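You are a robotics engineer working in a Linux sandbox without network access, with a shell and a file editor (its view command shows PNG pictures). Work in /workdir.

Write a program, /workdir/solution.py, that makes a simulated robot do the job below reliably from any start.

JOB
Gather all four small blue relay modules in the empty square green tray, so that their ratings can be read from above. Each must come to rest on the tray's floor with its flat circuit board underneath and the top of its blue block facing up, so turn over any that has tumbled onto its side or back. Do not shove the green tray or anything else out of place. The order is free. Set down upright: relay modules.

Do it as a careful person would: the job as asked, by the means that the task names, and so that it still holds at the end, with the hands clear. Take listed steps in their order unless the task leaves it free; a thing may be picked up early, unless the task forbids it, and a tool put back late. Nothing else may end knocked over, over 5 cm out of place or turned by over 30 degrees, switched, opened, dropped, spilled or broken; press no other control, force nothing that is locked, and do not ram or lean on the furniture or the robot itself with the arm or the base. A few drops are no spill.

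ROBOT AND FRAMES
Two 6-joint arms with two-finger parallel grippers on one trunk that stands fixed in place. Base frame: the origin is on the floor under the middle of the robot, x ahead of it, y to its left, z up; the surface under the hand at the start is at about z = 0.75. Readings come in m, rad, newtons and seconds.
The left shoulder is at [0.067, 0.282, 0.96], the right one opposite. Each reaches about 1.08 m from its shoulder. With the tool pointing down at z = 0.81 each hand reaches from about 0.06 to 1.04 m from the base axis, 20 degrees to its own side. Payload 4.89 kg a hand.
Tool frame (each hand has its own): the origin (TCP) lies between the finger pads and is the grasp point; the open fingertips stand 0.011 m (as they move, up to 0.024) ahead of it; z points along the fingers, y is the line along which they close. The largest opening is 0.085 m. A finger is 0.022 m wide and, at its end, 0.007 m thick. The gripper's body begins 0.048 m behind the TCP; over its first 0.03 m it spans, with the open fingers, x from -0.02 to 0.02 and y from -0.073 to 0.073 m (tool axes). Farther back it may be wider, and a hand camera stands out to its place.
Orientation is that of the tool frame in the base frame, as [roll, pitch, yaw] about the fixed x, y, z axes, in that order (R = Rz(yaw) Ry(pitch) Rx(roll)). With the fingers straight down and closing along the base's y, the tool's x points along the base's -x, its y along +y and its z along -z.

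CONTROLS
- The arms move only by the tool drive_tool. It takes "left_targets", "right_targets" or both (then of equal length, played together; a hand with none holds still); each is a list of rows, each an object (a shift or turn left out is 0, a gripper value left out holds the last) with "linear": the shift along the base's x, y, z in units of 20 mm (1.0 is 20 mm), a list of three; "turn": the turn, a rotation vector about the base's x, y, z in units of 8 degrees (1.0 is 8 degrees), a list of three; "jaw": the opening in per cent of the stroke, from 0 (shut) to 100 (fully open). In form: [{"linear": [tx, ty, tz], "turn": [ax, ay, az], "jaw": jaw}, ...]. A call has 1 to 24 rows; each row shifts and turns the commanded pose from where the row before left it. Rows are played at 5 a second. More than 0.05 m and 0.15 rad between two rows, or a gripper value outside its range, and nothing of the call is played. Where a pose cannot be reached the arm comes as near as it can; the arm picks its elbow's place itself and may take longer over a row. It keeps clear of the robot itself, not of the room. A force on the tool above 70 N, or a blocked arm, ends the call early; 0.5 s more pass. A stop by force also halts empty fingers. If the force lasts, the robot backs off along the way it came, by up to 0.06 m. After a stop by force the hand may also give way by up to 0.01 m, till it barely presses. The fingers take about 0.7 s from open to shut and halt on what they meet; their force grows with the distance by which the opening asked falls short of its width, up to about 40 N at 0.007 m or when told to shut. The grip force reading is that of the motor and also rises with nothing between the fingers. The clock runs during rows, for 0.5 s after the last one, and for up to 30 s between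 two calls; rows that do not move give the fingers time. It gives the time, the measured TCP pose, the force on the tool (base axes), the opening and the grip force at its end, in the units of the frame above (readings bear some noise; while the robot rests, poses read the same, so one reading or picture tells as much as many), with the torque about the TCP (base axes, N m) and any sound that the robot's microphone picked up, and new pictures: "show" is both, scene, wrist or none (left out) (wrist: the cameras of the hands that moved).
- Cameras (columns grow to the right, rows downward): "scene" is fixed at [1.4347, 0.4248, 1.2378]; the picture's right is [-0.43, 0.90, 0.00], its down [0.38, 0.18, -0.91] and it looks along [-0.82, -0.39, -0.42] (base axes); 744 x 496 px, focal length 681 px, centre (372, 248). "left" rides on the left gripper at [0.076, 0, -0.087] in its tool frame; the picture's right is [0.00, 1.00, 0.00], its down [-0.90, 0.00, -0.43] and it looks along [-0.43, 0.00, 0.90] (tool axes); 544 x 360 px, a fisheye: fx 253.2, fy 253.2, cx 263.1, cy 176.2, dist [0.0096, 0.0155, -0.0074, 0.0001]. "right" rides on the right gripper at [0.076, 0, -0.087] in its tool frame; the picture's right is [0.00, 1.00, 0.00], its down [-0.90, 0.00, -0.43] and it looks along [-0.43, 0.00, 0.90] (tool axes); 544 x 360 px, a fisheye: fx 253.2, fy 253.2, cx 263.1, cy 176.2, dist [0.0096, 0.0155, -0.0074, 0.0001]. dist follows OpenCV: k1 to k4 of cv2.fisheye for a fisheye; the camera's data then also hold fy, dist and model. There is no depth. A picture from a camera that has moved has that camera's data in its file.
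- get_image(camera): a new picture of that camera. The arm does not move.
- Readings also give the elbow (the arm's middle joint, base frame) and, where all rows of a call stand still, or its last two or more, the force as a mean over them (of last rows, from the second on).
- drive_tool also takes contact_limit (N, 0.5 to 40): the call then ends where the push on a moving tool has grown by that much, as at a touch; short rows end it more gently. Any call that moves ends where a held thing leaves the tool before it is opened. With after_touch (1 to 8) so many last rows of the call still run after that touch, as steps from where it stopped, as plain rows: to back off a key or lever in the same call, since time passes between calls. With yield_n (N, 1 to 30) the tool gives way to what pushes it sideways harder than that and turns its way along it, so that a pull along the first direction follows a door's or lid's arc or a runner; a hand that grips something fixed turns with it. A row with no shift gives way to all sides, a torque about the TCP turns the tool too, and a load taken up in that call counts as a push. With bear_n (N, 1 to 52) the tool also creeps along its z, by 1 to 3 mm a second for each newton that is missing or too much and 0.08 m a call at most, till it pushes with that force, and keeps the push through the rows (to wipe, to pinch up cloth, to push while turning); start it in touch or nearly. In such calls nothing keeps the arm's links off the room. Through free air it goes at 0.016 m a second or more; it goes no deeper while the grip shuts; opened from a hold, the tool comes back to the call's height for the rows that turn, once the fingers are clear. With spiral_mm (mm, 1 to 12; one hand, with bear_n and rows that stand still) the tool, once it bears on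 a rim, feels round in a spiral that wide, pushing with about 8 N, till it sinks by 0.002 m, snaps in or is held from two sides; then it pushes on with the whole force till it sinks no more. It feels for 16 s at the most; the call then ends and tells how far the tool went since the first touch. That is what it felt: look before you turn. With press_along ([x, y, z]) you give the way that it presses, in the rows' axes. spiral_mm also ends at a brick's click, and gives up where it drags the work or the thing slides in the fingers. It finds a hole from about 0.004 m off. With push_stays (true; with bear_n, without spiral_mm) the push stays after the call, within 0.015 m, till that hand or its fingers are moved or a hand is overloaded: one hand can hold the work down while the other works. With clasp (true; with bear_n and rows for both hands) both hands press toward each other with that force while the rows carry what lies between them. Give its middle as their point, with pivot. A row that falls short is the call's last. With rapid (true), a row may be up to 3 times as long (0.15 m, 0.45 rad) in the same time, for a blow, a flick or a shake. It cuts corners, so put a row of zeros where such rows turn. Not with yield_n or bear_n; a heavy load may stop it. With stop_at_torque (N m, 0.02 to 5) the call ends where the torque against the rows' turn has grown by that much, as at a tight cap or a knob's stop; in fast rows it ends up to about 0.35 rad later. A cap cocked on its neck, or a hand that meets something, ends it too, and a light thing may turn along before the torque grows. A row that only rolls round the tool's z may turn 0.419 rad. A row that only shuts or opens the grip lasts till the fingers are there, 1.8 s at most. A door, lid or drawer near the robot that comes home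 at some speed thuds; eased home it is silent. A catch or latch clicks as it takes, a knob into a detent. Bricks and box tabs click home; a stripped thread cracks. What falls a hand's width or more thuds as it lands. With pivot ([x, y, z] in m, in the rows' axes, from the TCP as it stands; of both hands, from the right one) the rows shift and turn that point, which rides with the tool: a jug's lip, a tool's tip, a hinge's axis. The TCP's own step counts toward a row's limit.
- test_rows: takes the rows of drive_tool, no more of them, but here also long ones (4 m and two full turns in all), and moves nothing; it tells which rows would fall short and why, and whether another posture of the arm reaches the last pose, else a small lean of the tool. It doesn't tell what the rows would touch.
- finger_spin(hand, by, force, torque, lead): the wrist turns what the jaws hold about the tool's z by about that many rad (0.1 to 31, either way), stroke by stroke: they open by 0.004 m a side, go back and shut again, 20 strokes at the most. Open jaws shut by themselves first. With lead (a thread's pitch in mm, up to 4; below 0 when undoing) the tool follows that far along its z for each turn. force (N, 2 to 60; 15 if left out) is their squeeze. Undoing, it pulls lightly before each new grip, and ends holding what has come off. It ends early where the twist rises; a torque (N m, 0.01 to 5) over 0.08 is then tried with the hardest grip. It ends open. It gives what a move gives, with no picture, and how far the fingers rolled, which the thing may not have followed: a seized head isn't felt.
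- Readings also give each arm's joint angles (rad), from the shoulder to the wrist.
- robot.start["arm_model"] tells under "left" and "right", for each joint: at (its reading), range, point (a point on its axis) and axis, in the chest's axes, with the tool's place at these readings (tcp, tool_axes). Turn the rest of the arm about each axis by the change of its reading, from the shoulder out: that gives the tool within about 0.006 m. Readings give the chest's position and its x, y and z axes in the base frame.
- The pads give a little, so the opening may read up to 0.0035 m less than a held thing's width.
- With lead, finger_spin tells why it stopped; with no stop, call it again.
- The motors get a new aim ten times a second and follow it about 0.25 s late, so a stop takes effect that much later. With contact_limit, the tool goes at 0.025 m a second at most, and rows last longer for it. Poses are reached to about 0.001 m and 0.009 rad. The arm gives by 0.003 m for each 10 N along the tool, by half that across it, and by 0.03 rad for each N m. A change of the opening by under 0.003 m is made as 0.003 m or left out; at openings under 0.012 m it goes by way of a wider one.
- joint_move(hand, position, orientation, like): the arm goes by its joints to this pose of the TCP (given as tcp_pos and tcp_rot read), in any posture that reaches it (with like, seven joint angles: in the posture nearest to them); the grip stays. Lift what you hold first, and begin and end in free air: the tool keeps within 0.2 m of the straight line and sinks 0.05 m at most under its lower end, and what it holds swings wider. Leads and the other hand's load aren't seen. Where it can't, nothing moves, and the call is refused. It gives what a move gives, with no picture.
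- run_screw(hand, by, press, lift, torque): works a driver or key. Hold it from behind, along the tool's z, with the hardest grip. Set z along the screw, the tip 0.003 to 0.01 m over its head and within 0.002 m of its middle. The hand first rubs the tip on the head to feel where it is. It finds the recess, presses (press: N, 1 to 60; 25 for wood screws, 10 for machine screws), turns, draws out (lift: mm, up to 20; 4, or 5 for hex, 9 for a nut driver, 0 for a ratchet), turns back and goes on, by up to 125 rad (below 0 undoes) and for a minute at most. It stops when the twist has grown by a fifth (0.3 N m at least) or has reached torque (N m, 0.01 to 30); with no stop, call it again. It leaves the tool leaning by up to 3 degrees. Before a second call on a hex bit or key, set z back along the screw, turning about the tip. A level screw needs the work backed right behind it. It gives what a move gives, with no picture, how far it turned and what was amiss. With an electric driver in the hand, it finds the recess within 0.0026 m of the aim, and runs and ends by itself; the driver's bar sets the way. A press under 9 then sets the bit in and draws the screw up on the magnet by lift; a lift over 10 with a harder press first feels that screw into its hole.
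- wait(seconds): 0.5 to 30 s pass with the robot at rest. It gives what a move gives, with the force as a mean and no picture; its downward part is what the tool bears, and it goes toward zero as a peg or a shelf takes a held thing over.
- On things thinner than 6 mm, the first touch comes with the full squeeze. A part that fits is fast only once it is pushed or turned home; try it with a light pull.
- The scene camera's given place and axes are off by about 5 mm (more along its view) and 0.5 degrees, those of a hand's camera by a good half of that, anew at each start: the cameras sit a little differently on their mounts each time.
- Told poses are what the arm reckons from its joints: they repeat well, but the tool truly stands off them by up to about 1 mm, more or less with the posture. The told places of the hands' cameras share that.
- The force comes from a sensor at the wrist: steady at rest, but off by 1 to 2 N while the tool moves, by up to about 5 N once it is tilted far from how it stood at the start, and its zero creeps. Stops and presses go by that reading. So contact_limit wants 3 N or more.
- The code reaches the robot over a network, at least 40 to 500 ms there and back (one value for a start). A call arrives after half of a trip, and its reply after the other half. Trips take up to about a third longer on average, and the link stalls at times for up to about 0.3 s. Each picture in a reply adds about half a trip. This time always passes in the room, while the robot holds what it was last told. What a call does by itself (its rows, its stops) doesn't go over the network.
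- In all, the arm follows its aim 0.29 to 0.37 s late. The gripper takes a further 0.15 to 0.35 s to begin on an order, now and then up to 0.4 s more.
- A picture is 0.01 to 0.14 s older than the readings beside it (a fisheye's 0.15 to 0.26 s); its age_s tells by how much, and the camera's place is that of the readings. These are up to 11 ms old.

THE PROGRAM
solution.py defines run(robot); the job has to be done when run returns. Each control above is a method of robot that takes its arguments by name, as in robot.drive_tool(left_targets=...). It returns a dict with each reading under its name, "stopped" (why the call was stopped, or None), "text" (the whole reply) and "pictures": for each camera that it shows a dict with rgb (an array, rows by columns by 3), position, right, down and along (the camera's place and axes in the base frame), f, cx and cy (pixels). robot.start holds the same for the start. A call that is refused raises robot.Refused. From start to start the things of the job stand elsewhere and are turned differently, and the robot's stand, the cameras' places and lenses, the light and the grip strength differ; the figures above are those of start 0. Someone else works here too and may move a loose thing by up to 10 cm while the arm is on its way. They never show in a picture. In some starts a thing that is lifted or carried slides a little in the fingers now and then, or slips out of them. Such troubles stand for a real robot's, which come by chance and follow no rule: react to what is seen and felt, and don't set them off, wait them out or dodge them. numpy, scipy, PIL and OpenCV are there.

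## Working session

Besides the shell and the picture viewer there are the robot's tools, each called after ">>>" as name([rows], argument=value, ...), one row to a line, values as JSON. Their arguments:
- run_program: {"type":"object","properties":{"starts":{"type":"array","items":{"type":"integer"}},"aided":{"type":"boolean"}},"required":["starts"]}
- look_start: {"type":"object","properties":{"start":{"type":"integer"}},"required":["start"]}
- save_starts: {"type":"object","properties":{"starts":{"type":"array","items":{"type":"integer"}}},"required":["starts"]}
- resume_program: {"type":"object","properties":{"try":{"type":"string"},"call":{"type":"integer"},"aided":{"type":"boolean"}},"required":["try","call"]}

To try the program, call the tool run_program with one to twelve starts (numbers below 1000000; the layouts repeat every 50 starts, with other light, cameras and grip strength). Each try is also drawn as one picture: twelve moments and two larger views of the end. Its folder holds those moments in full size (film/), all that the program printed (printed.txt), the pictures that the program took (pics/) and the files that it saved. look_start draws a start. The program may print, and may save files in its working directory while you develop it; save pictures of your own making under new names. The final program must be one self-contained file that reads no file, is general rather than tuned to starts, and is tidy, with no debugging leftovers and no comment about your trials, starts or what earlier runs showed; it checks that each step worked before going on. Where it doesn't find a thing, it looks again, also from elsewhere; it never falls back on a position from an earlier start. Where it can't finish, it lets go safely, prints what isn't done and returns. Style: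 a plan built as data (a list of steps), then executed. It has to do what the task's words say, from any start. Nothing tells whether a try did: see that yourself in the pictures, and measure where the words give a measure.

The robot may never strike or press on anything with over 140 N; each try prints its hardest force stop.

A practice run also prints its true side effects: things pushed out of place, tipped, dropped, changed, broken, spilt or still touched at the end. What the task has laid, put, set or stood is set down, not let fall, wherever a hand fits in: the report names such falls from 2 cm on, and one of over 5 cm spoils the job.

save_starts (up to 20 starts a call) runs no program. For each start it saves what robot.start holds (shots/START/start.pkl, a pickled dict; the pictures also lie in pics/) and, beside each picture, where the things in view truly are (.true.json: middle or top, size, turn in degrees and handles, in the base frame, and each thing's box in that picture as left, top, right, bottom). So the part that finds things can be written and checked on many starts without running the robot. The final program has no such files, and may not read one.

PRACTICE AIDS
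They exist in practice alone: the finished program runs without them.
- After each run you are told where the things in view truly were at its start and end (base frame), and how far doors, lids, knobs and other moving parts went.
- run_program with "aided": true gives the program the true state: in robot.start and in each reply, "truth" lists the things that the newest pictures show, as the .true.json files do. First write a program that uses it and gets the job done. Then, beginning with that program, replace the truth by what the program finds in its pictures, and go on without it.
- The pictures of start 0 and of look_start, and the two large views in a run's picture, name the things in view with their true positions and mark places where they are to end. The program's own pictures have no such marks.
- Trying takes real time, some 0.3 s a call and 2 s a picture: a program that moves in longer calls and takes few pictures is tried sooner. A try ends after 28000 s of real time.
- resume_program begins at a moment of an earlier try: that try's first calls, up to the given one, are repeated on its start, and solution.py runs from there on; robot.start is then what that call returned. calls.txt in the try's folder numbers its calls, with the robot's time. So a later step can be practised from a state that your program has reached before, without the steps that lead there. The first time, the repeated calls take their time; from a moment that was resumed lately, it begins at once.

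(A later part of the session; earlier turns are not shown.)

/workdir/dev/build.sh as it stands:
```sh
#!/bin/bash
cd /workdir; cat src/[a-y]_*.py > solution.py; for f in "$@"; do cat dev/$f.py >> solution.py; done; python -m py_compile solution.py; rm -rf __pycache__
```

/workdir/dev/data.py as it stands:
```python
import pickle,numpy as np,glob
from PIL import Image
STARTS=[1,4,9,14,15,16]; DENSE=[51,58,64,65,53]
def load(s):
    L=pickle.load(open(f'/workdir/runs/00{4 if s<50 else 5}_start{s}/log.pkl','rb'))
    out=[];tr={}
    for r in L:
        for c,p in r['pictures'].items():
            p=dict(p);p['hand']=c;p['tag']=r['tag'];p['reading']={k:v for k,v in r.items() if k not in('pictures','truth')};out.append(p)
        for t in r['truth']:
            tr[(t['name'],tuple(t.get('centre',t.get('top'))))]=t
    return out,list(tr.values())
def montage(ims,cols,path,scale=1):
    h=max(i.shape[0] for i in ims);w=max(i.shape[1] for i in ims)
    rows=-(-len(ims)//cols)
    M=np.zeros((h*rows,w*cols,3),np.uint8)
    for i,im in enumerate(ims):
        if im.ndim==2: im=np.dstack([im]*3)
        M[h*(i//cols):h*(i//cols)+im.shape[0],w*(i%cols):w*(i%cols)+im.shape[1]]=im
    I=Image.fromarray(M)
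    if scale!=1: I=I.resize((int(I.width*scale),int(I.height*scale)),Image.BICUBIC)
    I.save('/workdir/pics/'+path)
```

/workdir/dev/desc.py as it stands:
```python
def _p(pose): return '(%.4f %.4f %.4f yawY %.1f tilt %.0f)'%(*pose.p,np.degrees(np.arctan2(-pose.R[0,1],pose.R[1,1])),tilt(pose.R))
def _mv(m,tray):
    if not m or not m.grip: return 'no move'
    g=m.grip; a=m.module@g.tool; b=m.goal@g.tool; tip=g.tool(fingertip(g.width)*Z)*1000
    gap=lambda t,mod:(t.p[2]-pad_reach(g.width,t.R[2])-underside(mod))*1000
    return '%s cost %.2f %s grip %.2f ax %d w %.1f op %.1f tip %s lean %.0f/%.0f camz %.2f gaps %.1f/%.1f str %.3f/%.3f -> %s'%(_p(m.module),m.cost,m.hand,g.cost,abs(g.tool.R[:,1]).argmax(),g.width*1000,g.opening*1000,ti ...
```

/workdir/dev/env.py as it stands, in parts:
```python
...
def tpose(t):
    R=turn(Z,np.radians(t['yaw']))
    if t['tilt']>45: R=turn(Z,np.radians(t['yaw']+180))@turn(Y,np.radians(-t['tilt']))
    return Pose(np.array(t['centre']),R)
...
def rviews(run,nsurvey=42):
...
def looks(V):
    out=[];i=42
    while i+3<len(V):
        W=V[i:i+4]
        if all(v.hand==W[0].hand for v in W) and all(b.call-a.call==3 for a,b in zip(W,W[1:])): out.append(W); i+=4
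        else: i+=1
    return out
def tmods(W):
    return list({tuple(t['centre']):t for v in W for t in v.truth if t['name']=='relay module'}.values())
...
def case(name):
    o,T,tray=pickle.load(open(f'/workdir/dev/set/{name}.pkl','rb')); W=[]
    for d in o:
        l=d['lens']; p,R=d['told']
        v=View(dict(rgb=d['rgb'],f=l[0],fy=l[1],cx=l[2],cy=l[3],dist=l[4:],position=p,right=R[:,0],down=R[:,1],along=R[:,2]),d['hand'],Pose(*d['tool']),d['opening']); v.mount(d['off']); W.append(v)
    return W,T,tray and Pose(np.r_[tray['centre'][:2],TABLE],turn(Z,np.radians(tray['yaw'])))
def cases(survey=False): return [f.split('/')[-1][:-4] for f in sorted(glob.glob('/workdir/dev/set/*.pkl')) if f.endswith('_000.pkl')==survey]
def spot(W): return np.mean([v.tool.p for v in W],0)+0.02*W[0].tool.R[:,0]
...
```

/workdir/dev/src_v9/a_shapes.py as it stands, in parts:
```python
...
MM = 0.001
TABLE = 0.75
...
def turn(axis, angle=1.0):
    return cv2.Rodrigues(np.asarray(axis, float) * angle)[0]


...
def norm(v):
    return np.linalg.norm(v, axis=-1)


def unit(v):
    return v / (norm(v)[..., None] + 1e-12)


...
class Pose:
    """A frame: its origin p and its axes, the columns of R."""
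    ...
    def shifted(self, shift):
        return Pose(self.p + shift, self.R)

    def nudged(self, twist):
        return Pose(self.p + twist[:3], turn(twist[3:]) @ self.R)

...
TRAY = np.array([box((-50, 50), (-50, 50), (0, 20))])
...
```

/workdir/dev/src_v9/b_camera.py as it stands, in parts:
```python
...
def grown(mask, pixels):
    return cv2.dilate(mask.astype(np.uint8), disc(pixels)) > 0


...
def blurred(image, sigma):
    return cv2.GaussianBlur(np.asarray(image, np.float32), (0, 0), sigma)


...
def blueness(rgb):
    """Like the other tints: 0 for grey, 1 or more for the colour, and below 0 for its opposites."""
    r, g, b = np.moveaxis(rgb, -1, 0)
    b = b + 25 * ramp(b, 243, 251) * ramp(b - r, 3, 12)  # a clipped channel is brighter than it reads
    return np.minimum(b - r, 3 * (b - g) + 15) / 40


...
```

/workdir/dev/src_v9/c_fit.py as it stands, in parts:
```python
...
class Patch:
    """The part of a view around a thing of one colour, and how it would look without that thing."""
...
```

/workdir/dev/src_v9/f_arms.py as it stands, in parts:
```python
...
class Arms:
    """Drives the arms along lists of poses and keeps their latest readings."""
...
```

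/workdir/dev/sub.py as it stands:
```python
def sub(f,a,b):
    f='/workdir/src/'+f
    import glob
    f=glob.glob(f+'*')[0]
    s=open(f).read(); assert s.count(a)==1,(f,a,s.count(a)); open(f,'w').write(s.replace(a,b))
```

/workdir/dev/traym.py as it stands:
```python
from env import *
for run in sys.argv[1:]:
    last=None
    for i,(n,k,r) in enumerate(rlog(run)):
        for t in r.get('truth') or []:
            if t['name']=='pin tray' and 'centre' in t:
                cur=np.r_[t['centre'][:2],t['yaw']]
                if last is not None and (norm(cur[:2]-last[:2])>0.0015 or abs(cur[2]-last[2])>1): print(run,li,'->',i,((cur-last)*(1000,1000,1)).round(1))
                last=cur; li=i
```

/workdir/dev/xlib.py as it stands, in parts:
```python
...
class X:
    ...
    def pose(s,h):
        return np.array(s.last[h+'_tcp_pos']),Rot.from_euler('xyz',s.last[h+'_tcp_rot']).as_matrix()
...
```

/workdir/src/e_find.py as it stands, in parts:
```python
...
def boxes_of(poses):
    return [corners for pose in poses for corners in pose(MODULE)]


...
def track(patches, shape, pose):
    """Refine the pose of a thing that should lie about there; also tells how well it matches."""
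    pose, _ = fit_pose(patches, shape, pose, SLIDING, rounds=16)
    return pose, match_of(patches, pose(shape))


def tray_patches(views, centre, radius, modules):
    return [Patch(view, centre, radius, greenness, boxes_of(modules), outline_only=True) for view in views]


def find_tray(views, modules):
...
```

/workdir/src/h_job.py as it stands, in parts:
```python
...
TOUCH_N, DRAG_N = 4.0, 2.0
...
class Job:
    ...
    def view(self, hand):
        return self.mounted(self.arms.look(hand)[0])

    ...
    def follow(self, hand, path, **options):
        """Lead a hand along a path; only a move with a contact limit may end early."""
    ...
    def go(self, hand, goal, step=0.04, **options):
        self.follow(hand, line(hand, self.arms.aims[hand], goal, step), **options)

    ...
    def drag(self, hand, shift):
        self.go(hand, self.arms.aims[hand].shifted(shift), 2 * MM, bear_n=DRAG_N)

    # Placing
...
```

>>> run_program(starts=[66,111,5,12], aided=true)

```text
start 66: the program ran to its end; ended at 1333 s after 859 calls; force stops 0; side effects: none; picture: runs/016_start66/film.png
truly, at the start (base frame, m): relay module middle [0.806, -0.212, 0.762], turned -51.0 degrees; pin tray top [0.629, 0.177, 0.752], turned -135.0 degrees; relay module middle [0.571, 0.046, 0.758], turned -139.0 degrees; relay module middle [0.626, 0.059, 0.759], turned 33.0 degrees; relay module middle [0.544, 0.214, 0.759], turned 112.0 degrees; fuse carrier middle [0.602, -0.177, 0.813], turned -135.0 degrees; pulse dial middle [0.569, -0.13, 0.805], turned to -60.0 degrees (shut -120.0, open 120.0); fire button middle [0.593, -0.093, 0.797], slid to -0.0 (shut 0.0, open 0.002); auto switch middle [0.617, -0.068, 0.8], turned to 8.0 degrees (shut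 8.0, open -8.0); driver power plug middle [0.691, -0.091, 0.817], turned -135.0 degrees; coil driver middle [0.619, -0.11, 0.781], turned -135.0 degrees; arm switch middle [0.641, -0.044, 0.8], turned to 8.0 degrees (shut 8.0, open -8.0); pliers handle middle [0.572, -0.268, 0.755], turned to 0.0 degrees (shut 0.0, open 30.0); usb cable middle [0.625, -0.319, 0.782]; long-nose pliers middle [0.54, -0.28, 0.755], turned 139.0 degrees; pin tray middle [0.629, 0.177, 0.76], turned -135.0 degrees
truly, at the end (base frame, m): relay module middle [0.626, 0.226, 0.761], turned 133.0 degrees; pin tray top [0.639, 0.187, 0.752], turned -135.0 degrees; relay module middle [0.638, 0.161, 0.761], turned -45.0 degrees; relay module middle [0.645, 0.216, 0.761], turned 134.0 degrees; relay module middle [0.609, 0.178, 0.761], turned 137.0 degrees; steel ball middle [0.478, -0.579, 0.798], turned -135.0 degrees; taped coil middle [0.482, -0.555, 0.789], turned -98.0 degrees; speckled track curve middle [0.518, -0.689, 0.787], turned -135.0 degrees; jumper wire middle [0.621, -0.569, 0.796]; jumper wire middle [0.633, -0.587, 0.799]; charcoal track curve middle [0.56, -0.436, 0.783], turned -135.0 degrees; jumper wire middle [0.636, -0.575, 0.791]; controller board middle [0.603, -0.548, 0.757], turned 5.0 degrees; usb plug middle [0.598, -0.494, 0.759], turned 5.0 degrees; sensor wire middle [0.425, -0.358, 0.754]; sensor wire middle [0.433, -0.358, 0.755]
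truly, parts that move: pulse dial turns from -120 (shut) to 120 (open) degrees: -60 at the start, -60 to -60 on the way, -60 at the end; fire button slides from 0 (shut) to 2 (open) mm: -0 at the start, -0 to -0 on the way, -0 at the end; auto switch turns from 8 (shut) to -8 (open) degrees: 8 at the start, 8 to 8 on the way, 8 at the end; arm switch turns from 8 (shut) to -8 (open) degrees: 8 at the start, 8 to 8 on the way, 8 at the end; pliers handle turns from 0 (shut) to 30 (open) degrees: 0 at the start, 0 to 0 on the way, 0 at the end; volts dial turns from -120 (shut) to 120 (open) degrees: 0 at the start, 0 to 0 on the way, 0 at the end; supply power switch turns from 8 (shut) to -8 (open) degrees: 8 at the start, 8 to 8 on the way, 8 at the end; front long box flap turns from 0 (shut) to 190 (open) degrees: 229 at the start, 229 to 229 on the way, 229 at the end
centre_over_goal: test drop
centre_over_module: the module doesn't show where it was
carry: the module slipped out of the fingers
centre_over_goal: test drop
carry: the module slipped out of the fingers
carry: the module slipped out of the fingers
centre_over_goal: test drop
touch: the fingertips didn't meet the module's top
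centre_over_goal: test drop
All four relay modules stand upright in the tray.

start 111: the program ran to its end; ended at 1240 s after 703 calls; force stops 0; side effects: none; picture: runs/016_start111/film.png
truly, at the start (base frame, m): relay module middle [0.876, -0.283, 0.762], turned -51.0 degrees; pin tray top [0.7, 0.106, 0.752], turned -135.0 degrees; relay module middle [0.642, -0.025, 0.758], turned -139.0 degrees; relay module middle [0.824, 0.329, 0.759], turned -65.0 degrees; relay module middle [0.538, 0.004, 0.759], turned -86.0 degrees; steel ball middle [0.549, -0.649, 0.798], turned -135.0 degrees; taped coil middle [0.552, -0.625, 0.789], turned -98.0 degrees; sensor wire middle [0.617, -0.646, 0.792]; sensor wire middle [0.616, -0.659, 0.791]; sensor wire middle [0.496, -0.428, 0.754]; sensor wire middle [0.504, -0.428, 0.755]; speckled track curve middle [0.589, -0.759, 0.787], turned -135.0 degrees; coil lead middle [0.524, -0.415, 0.754]; charcoal track curve middle [0.631, -0.507, 0.783], turned -135.0 degrees; coil lead middle [0.513, -0.408, 0.752]; jumper pin middle [0.652, -0.639, 0.77], turned 5.0 degrees
truly, at the end (base frame, m): relay module middle [0.721, 0.091, 0.761], turned -45.0 degrees; pin tray top [0.691, 0.084, 0.752], turned -135.0 degrees; relay module middle [0.702, 0.055, 0.761], turned 136.0 degrees; relay module middle [0.663, 0.081, 0.761], turned -45.0 degrees; relay module middle [0.694, 0.111, 0.761], turned -45.0 degrees; steel ball middle [0.549, -0.649, 0.798], turned -135.0 degrees; taped coil middle [0.552, -0.625, 0.789], turned -98.0 degrees; sensor wire middle [0.496, -0.428, 0.754]; sensor wire middle [0.504, -0.428, 0.755]; sensor wire middle [0.617, -0.646, 0.792]; sensor wire middle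 [0.616, -0.659, 0.791]; coil lead middle [0.524, -0.415, 0.754]; coil lead middle [0.513, -0.408, 0.752]; charcoal track curve middle [0.631, -0.507, 0.783], turned -135.0 degrees; speckled track curve middle [0.589, -0.759, 0.787], turned -135.0 degrees; jumper pin middle [0.652, -0.639, 0.77], turned 5.0 degrees
truly, parts that move: pulse dial turns from -120 (shut) to 120 (open) degrees: -60 at the start, -60 to -60 on the way, -60 at the end; fire button slides from 0 (shut) to 2 (open) mm: -0 at the start, -0 to -0 on the way, -0 at the end; auto switch turns from 8 (shut) to -8 (open) degrees: 8 at the start, 8 to 8 on the way, 8 at the end; arm switch turns from 8 (shut) to -8 (open) degrees: 8 at the start, 8 to 8 on the way, 8 at the end; pliers handle turns from 0 (shut) to 30 (open) degrees: 0 at the start, 0 to 0 on the way, 0 at the end; volts dial turns from -120 (shut) to 120 (open) degrees: 0 at the start, 0 to 0 on the way, 0 at the end; supply power switch turns from 8 (shut) to -8 (open) degrees: 8 at the start, 8 to 8 on the way, 8 at the end; front long box flap turns from 0 (shut) to 190 (open) degrees: 229 at the start, 229 to 229 on the way, 229 at the end
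lift: the module slipped out of the fingers
centre_over_goal: test drop
centre_over_goal: test drop
inspect: the tray is no longer where it was
centre_over_goal: test drop
centre_over_goal: test drop
lift: the module slipped out of the fingers
All four relay modules stand upright in the tray.

start 5: the program ran to its end; ended at 1290 s after 798 calls; force stops 0; side effects: relay tipped; picture: runs/016_start5/film.png
truly, at the start (base frame, m): relay module middle [0.841, -0.177, 0.762], turned -51.0 degrees; pin tray top [0.665, 0.212, 0.752], turned -135.0 degrees; relay module middle [0.606, 0.081, 0.758], turned -139.0 degrees; relay module middle [0.88, 0.369, 0.759], turned -103.0 degrees; relay module middle [0.52, 0.113, 0.759], turned -9.0 degrees; fuse carrier middle [0.637, -0.142, 0.813], turned -135.0 degrees; usb cable middle [0.661, -0.283, 0.782]; pulse dial middle [0.604, -0.095, 0.805], turned to -60.0 degrees (shut -120.0, open 120.0); sensor wire middle [0.729, -0.288, 0.773]; sensor wire middle [0.732, -0.286, 0.773]; pliers handle middle [0.607, -0.232, 0.755], turned to 0.0 degrees (shut 0.0, open 30.0); driver power plug middle [0.726, -0.056, 0.817], turned -135.0 degrees; two-pin connector middle [0.642, -0.275, 0.752], turned -136.0 degrees; long-nose pliers middle [0.575, -0.245, 0.755], turned 139.0 degrees; fire button middle [0.628, -0.058, 0.797], slid to -0.0 (shut 0.0, open 0.002); coil driver middle [0.654, -0.074, 0.781], turned -135.0 degrees
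truly, at the end (base frame, m): relay module middle [0.665, 0.19, 0.762], turned 80.0 degrees; pin tray top [0.659, 0.227, 0.752], turned -135.0 degrees; relay module middle [0.662, 0.253, 0.761], turned 135.0 degrees; relay module middle [0.689, 0.228, 0.761], turned -45.0 degrees; relay module middle [0.63, 0.222, 0.761], turned 135.0 degrees; steel ball middle [0.514, -0.543, 0.798], turned -135.0 degrees; coil lead middle [0.483, -0.495, 0.796]; taped coil middle [0.517, -0.519, 0.789], turned -98.0 degrees; speckled track curve middle [0.554, -0.653, 0.787], turned -135.0 degrees; sensor wire middle [0.581, -0.54, 0.792]; jumper wire middle [0.657, -0.534, 0.796]; jumper wire middle [0.669, -0.551, 0.799]; jumper wire middle [0.672, -0.539, 0.791]; scale power button middle [0.494, -0.85, 0.775], slid to -0.0 (shut 0.0, open 0.002); charcoal track curve middle [0.596, -0.401, 0.783], turned -135.0 degrees; controller board middle [0.639, -0.513, 0.757], turned 5.0 degrees
truly, parts that move: pulse dial turns from -120 (shut) to 120 (open) degrees: -60 at the start, -60 to -60 on the way, -60 at the end; pliers handle turns from 0 (shut) to 30 (open) degrees: 0 at the start, 0 to 0 on the way, 0 at the end; fire button slides from 0 (shut) to 2 (open) mm: -0 at the start, -0 to -0 on the way, -0 at the end; auto switch turns from 8 (shut) to -8 (open) degrees: 8 at the start, 8 to 8 on the way, 8 at the end; arm switch turns from 8 (shut) to -8 (open) degrees: 8 at the start, 8 to 8 on the way, 8 at the end; volts dial turns from -120 (shut) to 120 (open) degrees: 0 at the start, 0 to 0 on the way, 0 at the end; supply power switch turns from 8 (shut) to -8 (open) degrees: 8 at the start, 8 to 8 on the way, 8 at the end; front long box flap turns from 0 (shut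) to 190 (open) degrees: 229 at the start, 229 to 229 on the way, 229 at the end
centre_over_goal: test drop
centre_over_module: the module doesn't show where it was
centre_over_goal: test drop
close: the fingers didn't close to the module's width
centre_over_goal: test drop
inspect: the tray is no longer where it was
Not done: the green tray wasn't found.

start 12: the program ran to its end; ended at 951 s after 552 calls; force stops 0; side effects: none; picture: runs/016_start12/film.png
truly, at the start (base frame, m): relay module middle [0.841, -0.248, 0.762], turned -51.0 degrees; pin tray top [0.665, 0.141, 0.752], turned -135.0 degrees; relay module middle [0.606, 0.011, 0.758], turned -139.0 degrees; relay module middle [0.733, 0.31, 0.759], turned 43.0 degrees; relay module middle [0.504, -0.076, 0.759], turned 164.0 degrees; fuse carrier middle [0.637, -0.213, 0.813], turned -135.0 degrees; pulse dial middle [0.604, -0.165, 0.805], turned to -60.0 degrees (shut -120.0, open 120.0); pin tray middle [0.665, 0.141, 0.76], turned -135.0 degrees; pliers handle middle [0.607, -0.303, 0.755], turned to 0.0 degrees (shut 0.0, open 30.0); long-nose pliers middle [0.575, -0.315, 0.755], turned 139.0 degrees; usb cable middle [0.661, -0.354, 0.782]; fire button middle [0.628, -0.129, 0.797], slid to -0.0 (shut 0.0, open 0.002); coil lead middle [0.489, -0.38, 0.754]; two-pin connector middle [0.642, -0.346, 0.752], turned -136.0 degrees; coil lead middle [0.478, -0.373, 0.752]; coil driver middle [0.654, -0.145, 0.781], turned -135.0 degrees
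truly, at the end (base frame, m): relay module middle [0.67, 0.174, 0.761], turned -48.0 degrees; pin tray top [0.665, 0.146, 0.752], turned -138.0 degrees; relay module middle [0.658, 0.121, 0.761], turned 90.0 degrees; relay module middle [0.695, 0.149, 0.761], turned -48.0 degrees; relay module middle [0.637, 0.144, 0.761], turned 132.0 degrees; steel ball middle [0.514, -0.614, 0.798], turned -135.0 degrees; taped coil middle [0.517, -0.59, 0.789], turned -98.0 degrees; sensor wire middle [0.581, -0.611, 0.792]; sensor wire middle [0.581, -0.624, 0.791]; speckled track curve middle [0.554, -0.724, 0.787], turned -135.0 degrees; sensor wire middle [0.46, -0.393, 0.754]; sensor wire middle [0.468, -0.393, 0.755]; charcoal track curve middle [0.596, -0.471, 0.783], turned -135.0 degrees; coil lead middle [0.489, -0.38, 0.754]; jumper wire middle [0.656, -0.605, 0.796]; coil lead middle [0.478, -0.373, 0.752]
truly, parts that move: pulse dial turns from -120 (shut) to 120 (open) degrees: -60 at the start, -60 to -60 on the way, -60 at the end; pliers handle turns from 0 (shut) to 30 (open) degrees: 0 at the start, 0 to 0 on the way, 0 at the end; fire button slides from 0 (shut) to 2 (open) mm: -0 at the start, -0 to -0 on the way, -0 at the end; auto switch turns from 8 (shut) to -8 (open) degrees: 8 at the start, 8 to 8 on the way, 8 at the end; arm switch turns from 8 (shut) to -8 (open) degrees: 8 at the start, 8 to 8 on the way, 8 at the end; volts dial turns from -120 (shut) to 120 (open) degrees: 0 at the start, 0 to 0 on the way, 0 at the end; supply power switch turns from 8 (shut) to -8 (open) degrees: 8 at the start, 8 to 8 on the way, 8 at the end; front long box flap turns from 0 (shut) to 190 (open) degrees: 229 at the start, 229 to 229 on the way, 229 at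 the end
centre_over_module: the module doesn't show where it was
centre_over_goal: test drop
centre_over_goal: test drop
close: the fingers didn't close to the module's width
centre_over_goal: test drop
All four relay modules stand upright in the tray.
```

```bash
cd /workdir/dev && export OMP_NUM_THREADS=1 && python traym.py 016_start66 016_start111 016_start5 016_start12; grep " touch\| drag \|w 0.0 op" ../runs/016_*/notes.txt | cut -c9-18,30-260; tail -42 ../runs/016_start5/notes.txt | grep -v "module_at" | cut -c1-200; grep "!! close" -B3 ../runs/016_*/notes.txt | cut -c9-200
```

```text
016_start66 703 -> 704 [10. 10.  0.]
016_start111 296 -> 297 [ -9. -21.   0.]
016_start5 605 -> 606 [-6. 15.  0.]
016_start12 225 -> 226 [ 0.  5. -2.]
016_start1t: 286   468 MOVE (0.7196 0.1164 0.7601 yawY -47.0 tilt 94) cost -1.32 left grip 0.00 ax 2 w 0.0 op 0.0 tip [-9.1  3.   0.4] lean 0/0 camz -0.00 gaps 17.1/17.1 str 0.620/0.622 -> (0.0169 -0.0018 0.0101 yawY -1.9 tilt 94)
016_start1t: 296   514 touch left tcp [0.7228 0.1157 0.7917] w 0.0 F [0.8, -0.2, 0.7] stop
016_start1t: 297   517 drag left tcp [0.714  0.0936 0.7918] w 0.0 F [0.9, 0.1, 0.4] 
016_start5 177   254 MOVE (0.6633 0.1722 0.7601 yawY -132.9 tilt 94) cost -1.82 left grip 0.18 ax 2 w 0.0 op 0.0 tip [-9.2  0.2  1.4] lean 0/0 camz 0.00 gaps 17.1/17.1 str 0.543/0.549 -> (0.0251 -0.0119 0.0101 yawY -88.0 tilt 94)
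016_start5 185   281 touch left tcp [0.6605 0.1723 0.7917] w 0.0 F [-0.6, -0.3, 1.1] stop
016_start5 186   283 drag left tcp [0.6715 0.1841 0.7921] w 0.0 F [0.2, -1.1, -0.3] 
016_start5 595   997 MOVE (0.6716 0.1741 0.7622 yawY -98.9 tilt 170) cost 1.66 left grip 0.18 ax 1 w 0.0 op 0.0 tip [  1.8   1.8 -10.8] lean 0/0 camz 0.00 gaps 20.9/20.9 str 0.551/0.540 -> (0.0154 -0.0144 0.0122 yawY -54.0 tilt 170)
016_start5 605  1041 touch left tcp [0.6716 0.1754 0.7949] w 0.0 F [-0.4, -0.8, 0.7] stop
016_start5 606  1044 drag left tcp [0.6657 0.1898 0.7946] w 0.0 F [0.6, -1.7, 1.8] 
016_start6: 636   945 MOVE (0.6067 0.1990 0.7682 yawY -126.2 tilt 41) cost -5.50 left grip 0.00 ax 1 w 0.0 op 0.0 tip [7.4 4.3 9.6] lean 0/0 camz 0.00 gaps 26.7/26.7 str 0.485/0.508 -> (-0.0057 -0.0017 0.0182 yawY -81.3 tilt 41)
016_start6: 648   988 !! touch: the fingertips didn't meet the module's top
016_start6: 695  1064 MOVE (0.6118 0.2007 0.7610 yawY -131.1 tilt 83) cost -0.34 left grip 0.18 ax 2 w 0.0 op 0.0 tip [7.9 3.2 5. ] lean 0/0 camz -0.00 gaps 18.0/18.0 str 0.489/0.495 -> (-0.0285 0.0196 0.0110 yawY -86.3 tilt 83)
016_start6: 703  1087 touch left tcp [0.6262 0.1987 0.7918] w 0.0 F [0.1, 0.1, 0.8] stop
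016_start6: 704  1089 drag left tcp [0.6374 0.2105 0.7915] w 0.0 F [0.2, -0.2, 0.2] 
 525   885    feel 35.0 -> 7.4
 525   885 set_down left tcp [0.6962 0.2166 0.7828] w 15.1 F [0.0, 0.1, -0.2] 
 526   886 release left tcp [0.6962 0.2166 0.7828] w 21.3 F [0.2, 0.0, -0.2] 
 542   904    track tray d [-0.9 -3.6  0. ] 4.8deg m 0.99 (0.6652 0.2098 0.7500 yawY 45.2 tilt 0)
 542   904 inspect left tcp [0.618  0.276  0.9337] w 85.0 F [-0.1, -0.6, -0.3] 
 542   904 MOVE (0.8431 -0.1760 0.7617 yawY -51.2 tilt 0) cost -1.92 right grip 1.43 ax 0 w 15.0 op 30.0 tip [ 0.  -7.5 -4. ] lean 0/0 camz 0.00 gaps 4.7/4.7 str 0.705/0.736 -> (0.0180 -0.0222 0.0107 
 559   933 inspect right tcp [ 0.9057 -0.2286  0.8906] w 85.0 F [0.5, -0.3, 0.8] 
 559   933 MOVE (0.8405 -0.1786 0.7621 yawY -50.9 tilt 0) cost -2.99 right grip 0.51 ax 0 w 15.0 op 30.0 tip [ 0.  -4.5 -4. ] lean 0/0 camz 0.00 gaps 4.7/4.7 str 0.705/0.739 -> (0.0180 -0.0222 0.0107 
 563   948    feel 47.1 -> -0.1
 565   950    track mod d [1.  1.3 0. ] 0.1deg m 0.85 err [ 0.5 -0.3  0.1] yaw -51 tilt 0
 566   951 centre_over_module right tcp [ 0.838  -0.1803  0.81  ] w 30.0 F [0.8, -0.2, 1.0] 
 567   954    feel 28.0 -> 0.2
 567   954 lower right tcp [ 0.838  -0.1804  0.7827] w 30.0 F [0.7, 0.4, 0.8] 
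 568   956 close right tcp [ 0.838  -0.1804  0.7827] w 15.1 F [0.9, 0.1, 0.8] 
 569   958 draw_out right tcp [ 0.825  -0.1902  0.7971] w 15.1 F [0.9, 0.6, 0.6] 
 575   974    feel 120.0 -> -0.0
 575   974 carry right tcp [0.6597 0.1783 0.8089] w 15.1 F [0.5, 0.0, 0.8] 
 578   978 DROP 3
 595   997    track tray d [-3.4  0.4  0. ] 0.1deg m 0.90 (0.6648 0.2100 0.7500 yawY 45.1 tilt 0)
 595   997 inspect right tcp [0.7143 0.1633 0.9336] w 85.0 F [0.4, -0.4, 0.5] 
 595   997 MOVE (0.6716 0.1741 0.7622 yawY -98.9 tilt 170) cost 1.66 left grip 0.18 ax 1 w 0.0 op 0.0 tip [  1.8   1.8 -10.8] lean 0/0 camz 0.00 gaps 20.9/20.9 str 0.551/0.540 -> (0.0154 -0.0144 0.012
 600  1030    feel 84.9 -> -0.3
 602  1031    track mod d [-0.5  0.1  0. ] 0.5deg m 0.95 err [-0.8 -1.7  0.2] yaw 81 tilt 172
 603  1033 centre_over_module left tcp [0.6716 0.1763 0.8245] w 30.0 F [-0.6, -0.8, -0.8] 
 605  1041    feel 36.0 -> 5.9
 605  1041 touch left tcp [0.6716 0.1754 0.7949] w 0.0 F [-0.4, -0.8, 0.7] stop
 606  1044 drag left tcp [0.6657 0.1898 0.7946] w 0.0 F [0.6, -1.7, 1.8] 
 622  1062    track tray d [-1.9  0.1  0. ] 0.2deg m 0.70 (0.6592 0.2239 0.7500 yawY 45.2 tilt 0)
 622  1062 !! inspect: the tray is no longer where it was
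 707  1139    track tray d [-0.3 -1.2  0. ] 0.1deg m 0.70 (0.6594 0.2240 0.7500 yawY 45.1 tilt 0)
 792  1245    track tray d [1.1 0.4 0. ] 0.0deg m 0.68 (0.6585 0.2268 0.7500 yawY 45.0 tilt 0)
cpu 333
016_start12/notes.txt- 377   636 centre_over_module left tcp [0.6917 0.1282 0.805 ] w 46.4 F [-0.7, 0.3, 1.5] 
016_start12/notes.txt- 378   639    feel 28.0 -> 0.2
016_start12/notes.txt- 378   639 lower left tcp [0.6913 0.1285 0.7775] w 46.4 F [-0.9, 0.4, 1.6] 
016_start12/notes.txt: 381   644 !! close: the fingers didn't close to the module's width

016_start5/notes.txt- 421   697 centre_over_module left tcp [0.6911 0.1863 0.8047] w 54.3 F [0.6, 0.2, -0.7] 
016_start5/notes.txt- 422   700    feel 28.0 -> 0.1
016_start5/notes.txt- 422   700 lower left tcp [0.6911 0.1864 0.7773] w 54.0 F [0.4, -0.4, -0.2] 
016_start5/notes.txt: 425   706 !! close: the fingers didn't close to the module's width
```

```bash
cd /workdir/dev && cat > s_drag.py <<'E'

def run(robot):
    arms=Arms(robot); h='left'
    def tr():
        r=robot.get_image(camera='scene')
        T=[t for t in r['truth'] if 'centre' in t and (t['name']=='pin tray' or t['name']=='relay module' and norm((arms.aims[h].p-t['centre'])[:2])<0.08)]
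        print('    ',[(t['name'][:5],t['centre'],t['yaw'],t['tilt']) for t in T]); return T
    T=tr(); a=arms.aims[h]
    d=unit(([t for t in T if t['name']=='pin tray'][0]['centre']-a.p)*(1,1,0))
    def wig(d,step,n):
        a=arms.aims[h]; N=round(0.012/step)
        path=[a.nudged(np.r_[d*step*k,0,0,np.radians(8)*(abs((k+6)%8-4)-2)]) for k in range(1,N+1)]
        s=arms.follow({h:path},bear_n=n); r=arms.reply
        print('t %.1f'%r['time_s'],(d*12).round(),step,n,r[h+'_tcp_pos'],r[h+'_contact_force'],s); tr()
    wig(d,0.0005,2); wig(d,0.00025,3); wig(-d,0.0005,4); wig(d,0.001,2)
E
./build.sh s_drag
```

```text
(no output)
```

>>> resume_program(try="016_start111", call=296, aided=true)

```text
start 111: the program ran to its end; ended at 542 s after 10 calls; force stops 0; side effects: relay tipped; relay is still touched; picture: runs/017_start111/film.png
truly, at the start (base frame, m): relay module middle [0.876, -0.283, 0.762], turned -51.0 degrees; pin tray top [0.7, 0.106, 0.752], turned -135.0 degrees; relay module middle [0.642, -0.025, 0.758], turned -139.0 degrees; relay module middle [0.824, 0.329, 0.759], turned -65.0 degrees; relay module middle [0.538, 0.004, 0.759], turned -86.0 degrees; steel ball middle [0.549, -0.649, 0.798], turned -135.0 degrees; taped coil middle [0.552, -0.625, 0.789], turned -98.0 degrees; sensor wire middle [0.617, -0.646, 0.792]; sensor wire middle [0.616, -0.659, 0.791]; sensor wire middle [0.496, -0.428, 0.754]; sensor wire middle [0.504, -0.428, 0.755]; speckled track curve middle [0.589, -0.759, 0.787], turned -135.0 degrees; coil lead middle [0.524, -0.415, 0.754]; charcoal track curve middle [0.631, -0.507, 0.783], turned -135.0 degrees; coil lead middle [0.513, -0.408, 0.752]; jumper pin middle [0.652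, -0.639, 0.77], turned 5.0 degrees
truly, at the end (base frame, m): relay module middle [0.702, 0.122, 0.76], turned 165.0 degrees; pin tray top [0.705, 0.109, 0.752], turned -135.0 degrees; relay module middle [0.642, -0.025, 0.758], turned -139.0 degrees; relay module middle [0.672, 0.106, 0.761], turned -34.0 degrees; relay module middle [0.686, 0.146, 0.761], turned -45.0 degrees; pin tray middle [0.705, 0.109, 0.76], turned -135.0 degrees; banana plug middle [0.821, -0.025, 0.77], turned -135.0 degrees; power lead middle [0.79, -0.084, 0.786]; power lead middle [0.784, -0.093, 0.788]; arm switch middle [0.712, -0.115, 0.8], turned to 8.0 degrees (shut 8.0, open -8.0); sensor circuit board middle [0.923, 0.103, 0.758], turned -135.0 degrees; auto switch middle [0.688, -0.139, 0.8], turned to 8.0 degrees (shut 8.0, open -8.0); coil lead middle [0.519, -0.602, 0.796]; bench power supply middle [0.911, -0.049, 0.812], turned -135.0 degrees; fire button middle [0.663, -0.164, 0.797], slid to -0.0 (shut 0.0, open 0.002); driver power plug middle [0.762, -0.162, 0.817], turned -135.0 degrees
truly, parts that move: pulse dial turns from -120 (shut) to 120 (open) degrees: -60 at the start, -60 to -60 on the way, -60 at the end; fire button slides from 0 (shut) to 2 (open) mm: -0 at the start, -0 to -0 on the way, -0 at the end; auto switch turns from 8 (shut) to -8 (open) degrees: 8 at the start, 8 to 8 on the way, 8 at the end; arm switch turns from 8 (shut) to -8 (open) degrees: 8 at the start, 8 to 8 on the way, 8 at the end; pliers handle turns from 0 (shut) to 30 (open) degrees: 0 at the start, 0 to 0 on the way, 0 at the end; volts dial turns from -120 (shut) to 120 (open) degrees: 0 at the start, 0 to 0 on the way, 0 at the end; front long box flap turns from 0 (shut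) to 190 (open) degrees: 229 at the start, 229 to 229 on the way, 229 at the end; soldering station power switch turns from 8 (shut) to -8 (open) degrees: 8 at the start, 8 to 8 on the way, 8 at the end
     [('relay', [0.72, 0.116, 0.76], 132.0, 94), ('relay', [0.673, 0.102, 0.761], -45.0, 0), ('relay', [0.703, 0.133, 0.761], -45.0, 0), ('pin t', [0.7, 0.106, 0.76], -135.0, 0)]
t 519.8 [-11.  -5.  -0.] 0.0005 2 [0.7104, 0.1106, 0.792] [1.3, -0.4, 0.7] None
     [('relay', [0.712, 0.117, 0.76], 141.0, 94), ('relay', [0.672, 0.102, 0.761], -45.0, 0), ('relay', [0.701, 0.134, 0.761], -41.0, 0), ('pin t', [0.7, 0.106, 0.76], -135.0, 0)]
t 531.6 [-11.  -5.  -0.] 0.00025 3 [0.7011, 0.1066, 0.7915] [1.2, -0.2, 3.1] None
     [('relay', [0.698, 0.119, 0.761], 137.0, 98), ('relay', [0.667, 0.102, 0.761], -38.0, 0), ('relay', [0.682, 0.14, 0.761], -37.0, 0), ('pin t', [0.698, 0.105, 0.76], -135.0, 0)]
t 537.6 [11.  5.  0.] 0.0005 4 [0.713, 0.1107, 0.7916] [0.3, -1.0, 3.4] None
     [('relay', [0.709, 0.125, 0.763], 134.0, 110), ('relay', [0.673, 0.108, 0.761], -34.0, 0), ('relay', [0.687, 0.147, 0.761], -45.0, 0), ('pin t', [0.706, 0.111, 0.76], -135.0, 0)]
t 541.3 [-11.  -5.  -0.] 0.001 2 [0.7022, 0.1062, 0.7918] [1.5, -0.8, 2.4] None
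     [('relay', [0.702, 0.122, 0.76], 165.0, 92), ('relay', [0.672, 0.106, 0.761], -34.0, 0), ('relay', [0.686, 0.146, 0.761], -45.0, 0), ('pin t', [0.705, 0.109, 0.76], -135.0, 0)]
```

```bash
cd /workdir/dev && sed -i 's/    wig(d,0.0005,2); wig(d,0.00025,3); wig(-d,0.0005,4); wig(d,0.001,2)/    wig(d,0.0005,2); wig(-d,0.0005,2); wig(d,0.0005,3); wig(-d,0.001,2); wig(d,0.001,2)/' s_drag.py && ./build.sh s_drag
```

```text
(no output)
```

>>> resume_program(try="016_start5", call=605, aided=true)

```text
start 5: the program ran to its end; ended at 1066 s after 11 calls; force stops 0; side effects: relay tipped; relay is still touched; picture: runs/018_start5/film.png
truly, at the start (base frame, m): relay module middle [0.841, -0.177, 0.762], turned -51.0 degrees; pin tray top [0.665, 0.212, 0.752], turned -135.0 degrees; relay module middle [0.606, 0.081, 0.758], turned -139.0 degrees; relay module middle [0.88, 0.369, 0.759], turned -103.0 degrees; relay module middle [0.52, 0.113, 0.759], turned -9.0 degrees; fuse carrier middle [0.637, -0.142, 0.813], turned -135.0 degrees; usb cable middle [0.661, -0.283, 0.782]; pulse dial middle [0.604, -0.095, 0.805], turned to -60.0 degrees (shut -120.0, open 120.0); sensor wire middle [0.729, -0.288, 0.773]; sensor wire middle [0.732, -0.286, 0.773]; pliers handle middle [0.607, -0.232, 0.755], turned to 0.0 degrees (shut 0.0, open 30.0); driver power plug middle [0.726, -0.056, 0.817], turned -135.0 degrees; two-pin connector middle [0.642, -0.275, 0.752], turned -136.0 degrees; long-nose pliers middle [0.575, -0.245, 0.755], turned 139.0 degrees; fire button middle [0.628, -0.058, 0.797], slid to -0.0 (shut 0.0, open 0.002); coil driver middle [0.654, -0.074, 0.781], turned -135.0 degrees
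truly, at the end (base frame, m): relay module middle [0.67, 0.188, 0.761], turned 115.0 degrees; pin tray top [0.665, 0.212, 0.752], turned -135.0 degrees; relay module middle [0.668, 0.239, 0.761], turned 135.0 degrees; relay module middle [0.695, 0.214, 0.761], turned -45.0 degrees; relay module middle [0.637, 0.208, 0.761], turned 135.0 degrees; pin tray middle [0.665, 0.212, 0.76], turned -135.0 degrees; banana plug middle [0.786, 0.081, 0.77], turned -135.0 degrees; banana plug middle [0.799, 0.095, 0.77], turned -135.0 degrees; volts dial middle [0.822, 0.106, 0.805], turned to 0.0 degrees (shut -120.0, open 120.0); power lead middle [0.754, 0.022, 0.786]; power lead middle [0.748, 0.013, 0.788]; supply power switch middle [0.857, 0.135, 0.78], turned to 8.0 degrees (shut 8.0, open -8.0); arm switch middle [0.677, -0.009, 0.8], turned to 8.0 degrees (shut 8.0, open -8.0); auto switch middle [0.652, -0.033, 0.8], turned to 8.0 degrees (shut 8.0, open -8.0); sensor circuit board middle [0.887, 0.209, 0.758], turned -135.0 degrees; fire button middle [0.628, -0.058, 0.797], slid to -0.0 (shut 0.0, open 0.002)
truly, parts that move: pulse dial turns from -120 (shut) to 120 (open) degrees: -60 at the start, -60 to -60 on the way, -60 at the end; pliers handle turns from 0 (shut) to 30 (open) degrees: 0 at the start, 0 to 0 on the way, 0 at the end; fire button slides from 0 (shut) to 2 (open) mm: -0 at the start, -0 to -0 on the way, -0 at the end; auto switch turns from 8 (shut) to -8 (open) degrees: 8 at the start, 8 to 8 on the way, 8 at the end; arm switch turns from 8 (shut) to -8 (open) degrees: 8 at the start, 8 to 8 on the way, 8 at the end; volts dial turns from -120 (shut) to 120 (open) degrees: 0 at the start, 0 to 0 on the way, 0 at the end; supply power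 switch turns from 8 (shut) to -8 (open) degrees: 8 at the start, 8 to 8 on the way, 8 at the end; front long box flap turns from 0 (shut) to 190 (open) degrees: 229 at the start, 229 to 229 on the way, 229 at the end
     [('relay', [0.672, 0.176, 0.762], 78.0, 174), ('relay', [0.668, 0.239, 0.761], 135.0, 0), ('relay', [0.695, 0.214, 0.761], -45.0, 0), ('relay', [0.637, 0.208, 0.761], 135.0, 0), ('pin t', [0.665, 0.212, 0.76], -135.0, 0)]
t 1047.3 [-2. 12. -0.] 0.0005 2 [0.6692, 0.1877, 0.7934] [0.9, -0.7, 2.0] None
     [('relay', [0.67, 0.186, 0.761], 95.0, 180), ('relay', [0.668, 0.239, 0.761], 135.0, 0), ('relay', [0.695, 0.214, 0.761], -45.0, 0), ('relay', [0.637, 0.208, 0.761], 135.0, 0), ('pin t', [0.665, 0.212, 0.76], -135.0, 0)]
t 1053.1 [  2. -12.   0.] 0.0005 2 [0.6717, 0.1752, 0.7934] [0.5, -0.3, 1.7] None
     [('relay', [0.672, 0.176, 0.761], 115.0, 180), ('relay', [0.668, 0.239, 0.761], 135.0, 0), ('relay', [0.695, 0.214, 0.761], -45.0, 0), ('relay', [0.637, 0.208, 0.761], 135.0, 0), ('pin t', [0.665, 0.212, 0.76], -135.0, 0)]
t 1059.0 [-2. 12. -0.] 0.0005 3 [0.6688, 0.187, 0.7933] [1.1, 0.1, 3.1] None
     [('relay', [0.67, 0.188, 0.761], 115.0, 180), ('relay', [0.668, 0.239, 0.761], 135.0, 0), ('relay', [0.695, 0.214, 0.761], -45.0, 0), ('relay', [0.637, 0.208, 0.761], 135.0, 0), ('pin t', [0.665, 0.212, 0.76], -135.0, 0)]
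t 1062.5 [  2. -12.   0.] 0.001 2 [0.6716, 0.1755, 0.7933] [0.1, -0.2, 1.1] None
     [('relay', [0.672, 0.176, 0.761], 115.0, 180), ('relay', [0.668, 0.239, 0.761], 135.0, 0), ('relay', [0.695, 0.214, 0.761], -45.0, 0), ('relay', [0.637, 0.208, 0.761], 135.0, 0), ('pin t', [0.665, 0.212, 0.76], -135.0, 0)]
t 1066.0 [-2. 12. -0.] 0.001 2 [0.6692, 0.1872, 0.7935] [-0.2, -1.4, 3.8] None
     [('relay', [0.67, 0.188, 0.761], 115.0, 180), ('relay', [0.668, 0.239, 0.761], 135.0, 0), ('relay', [0.695, 0.214, 0.761], -45.0, 0), ('relay', [0.637, 0.208, 0.761], 135.0, 0), ('pin t', [0.665, 0.212, 0.76], -135.0, 0)]
```

```bash
cd /workdir/dev && cat > e12.py <<'E'
from sub import sub
sub('h_','''        self.go(hand, self.arms.aims[hand].shifted(shift), 2 * MM, bear_n=DRAG_N)
''','''        """Twist to and fro on the way: a module that is kept slipping doesn't take the light tray along."""
        rows = np.arange(1, round(norm(shift) / (0.5 * MM)) + 1)
        twists = np.c_[np.outer(rows / rows[-1], shift), np.outer(0.22 * np.sin(rows * np.pi / 4), Z)]
        self.follow(hand, [self.arms.aims[hand].nudged(twist) for twist in twists], bear_n=DRAG_N)
''')
E
python e12.py; cat > t42.py <<'E'
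from env import *
V,tr=rviews('016_start5')
W=[w for w in looks(V) if w[-1].call==622][0]
M=[tpose(t) for t in tmods(W)]
t=[t for t in W[0].truth if t['name']=='pin tray' and 'centre' in t][0]; tray=Pose(np.r_[t['centre'][:2],TABLE],turn(Z,np.pi/4))
ims=[]
for ms in (M,[m.shifted([0.006,-0.015,0]) for m in M],[]):
    P=tray_patches(W,tray.p,0.085,ms); print(track(P,TRAY,tray)[1])
for p in P:
    ims.append(cv2.resize(p.view.rgb[p.window],(300,300)))
for p in P: ims.append(cv2.resize((np.dstack([p.likely]*3)*255).astype(np.uint8),(300,300)))
montage(ims,4,'a.png')
E
OMP_NUM_THREADS=1 python t42.py
```

```text
0.966564869713751
0.7224628870893545
0.7046759707197885
```

View /workdir/pics/a.png

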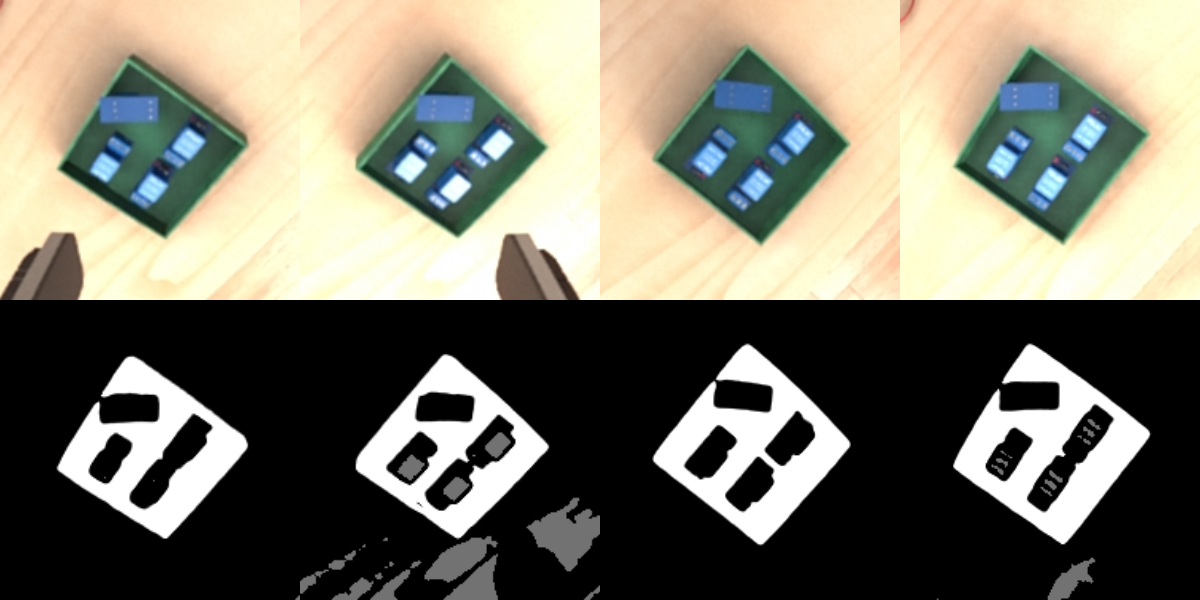

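```bash
cd /workdir/dev && cat > e13.py <<'E'
from sub import sub
sub('e_','''def tray_patches(views, centre, radius, modules):
    return [Patch(view, centre, radius, greenness, boxes_of(modules), outline_only=True) for view in views]
''','''def tray_patches(views, centre, radius=0.085):
    """Patches around the tray, without the modules in it."""
    patches = [Patch(view, centre, radius, greenness, outline_only=True) for view in views]
    for patch in patches:
        patch.usable &= ~grown(blueness(blurred(patch.view.rgb[patch.window], 1)) > 0.5, 2)
    return patches
''')
sub('e_','def find_tray(views, modules):','def find_tray(views):')
sub('e_','tray_patches(showing, centre, 0.12, modules)','tray_patches(showing, centre, 0.12)')
sub('e_','tray_patches(showing, pose.p, 0.085, modules)','tray_patches(showing, pose.p)')
sub('h_','tray_patches([self.view(hand)], bench.tray.p, 0.085, bench.modules)','tray_patches([self.view(hand)], bench.tray.p)')
sub('h_','find_tray(views, self.bench.modules)','find_tray(views)')
E
python e13.py; export OMP_NUM_THREADS=1; cat mkset.py | head -20; python mkset.py 014_start66 014_start111 014_start2 014_start7 016_start66 016_start111 016_start5 016_start12 | tail -1; cat > t43.py <<'E'
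from env import *
import env
from multiprocessing import Pool
def one(c):
    W,T,tray=case(c); sv=len(W)>4
    if not sv and (tray is None or norm((spot(W)-tray.p)[:2])>0.04): return
    ms=[]; tk=env.track
    def g(*a):
        r=tk(*a); ms.append((round(r[1],2),round(1000*norm(r[0].p-tray.p),1))); return r[0],0
    env.track=g; env.find_tray(W); env.track=tk
    return c,ms
if __name__=='__main__':
    R=[r for r in Pool(2).map(one,cases()+cases(True),1) if r]
    good=[(max([m for m,e in ms if e<8],default=0),c,ms) for c,ms in R]
    print(len(R)); [print(c,[tuple(map(float,x)) for x in ms]) for m,c,ms in sorted(good)[:6]]
    print('decoys',sorted([(float(m),float(e),c) for c,ms in R for m,e in ms if e>=8])[-6:])
    print('err',np.percentile([min(e for m,e in ms) for c,ms in R if ms],[50,90,100]))
E
timeout 550 python t43.py
```

```text
from env import *
import os
os.makedirs('set',exist_ok=True)
for d in sorted(glob.glob('/workdir/runs/0*')):
    run=d.split('/')[-1]
    if int(run[:3])<7 or os.path.exists(f'set/{run}_000.pkl') or not os.path.exists(d+'/log.pkl'): continue
    V,tr=rviews(run)
    if len(V)<42 or not V[0].truth: continue
    for W in [V[:42]]+looks(V):
        T=tmods(W); tray=[t for v in W for t in v.truth if t['name']=='pin tray' and 'centre' in t]
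        o=[dict(rgb=v.rgb,lens=v.lens,hand=v.hand,tool=(v.tool.p,v.tool.R),opening=v.opening,told=(v.told.p,v.told.R),off=v.tool.R.T@(v.camera.p-v.told.p)) for v in W]
        pickle.dump((o,T,tray[0] if tray else None),open('set/%s_%03d.pkl'%(run,W[-1].call if len(W)==4 else 0),'wb'))
219
008_start51_420 [(0.96, 1.7), (0.15, 262.3)]
008_start59_350 [(0.96, 1.6)]
008_start59_362 [(0.96, 1.5)]
008_start51_355 [(0.97, 1.7)]
008_start64_187 [(0.97, 1.6)]
008_start64_319 [(0.97, 1.3), (0.18, 261.0)]
decoys [(0.5, 249.6, '013_start102_236'), (0.51, 249.0, '008_start15_187'), (0.52, 249.7, '008_start66_274'), (0.54, 181.8, '016_start111_286'), (0.55, 203.5, '014_start111_291'), (0.56, 198.7, '014_start111_516')]
err [1.4 3.  4.9]
```

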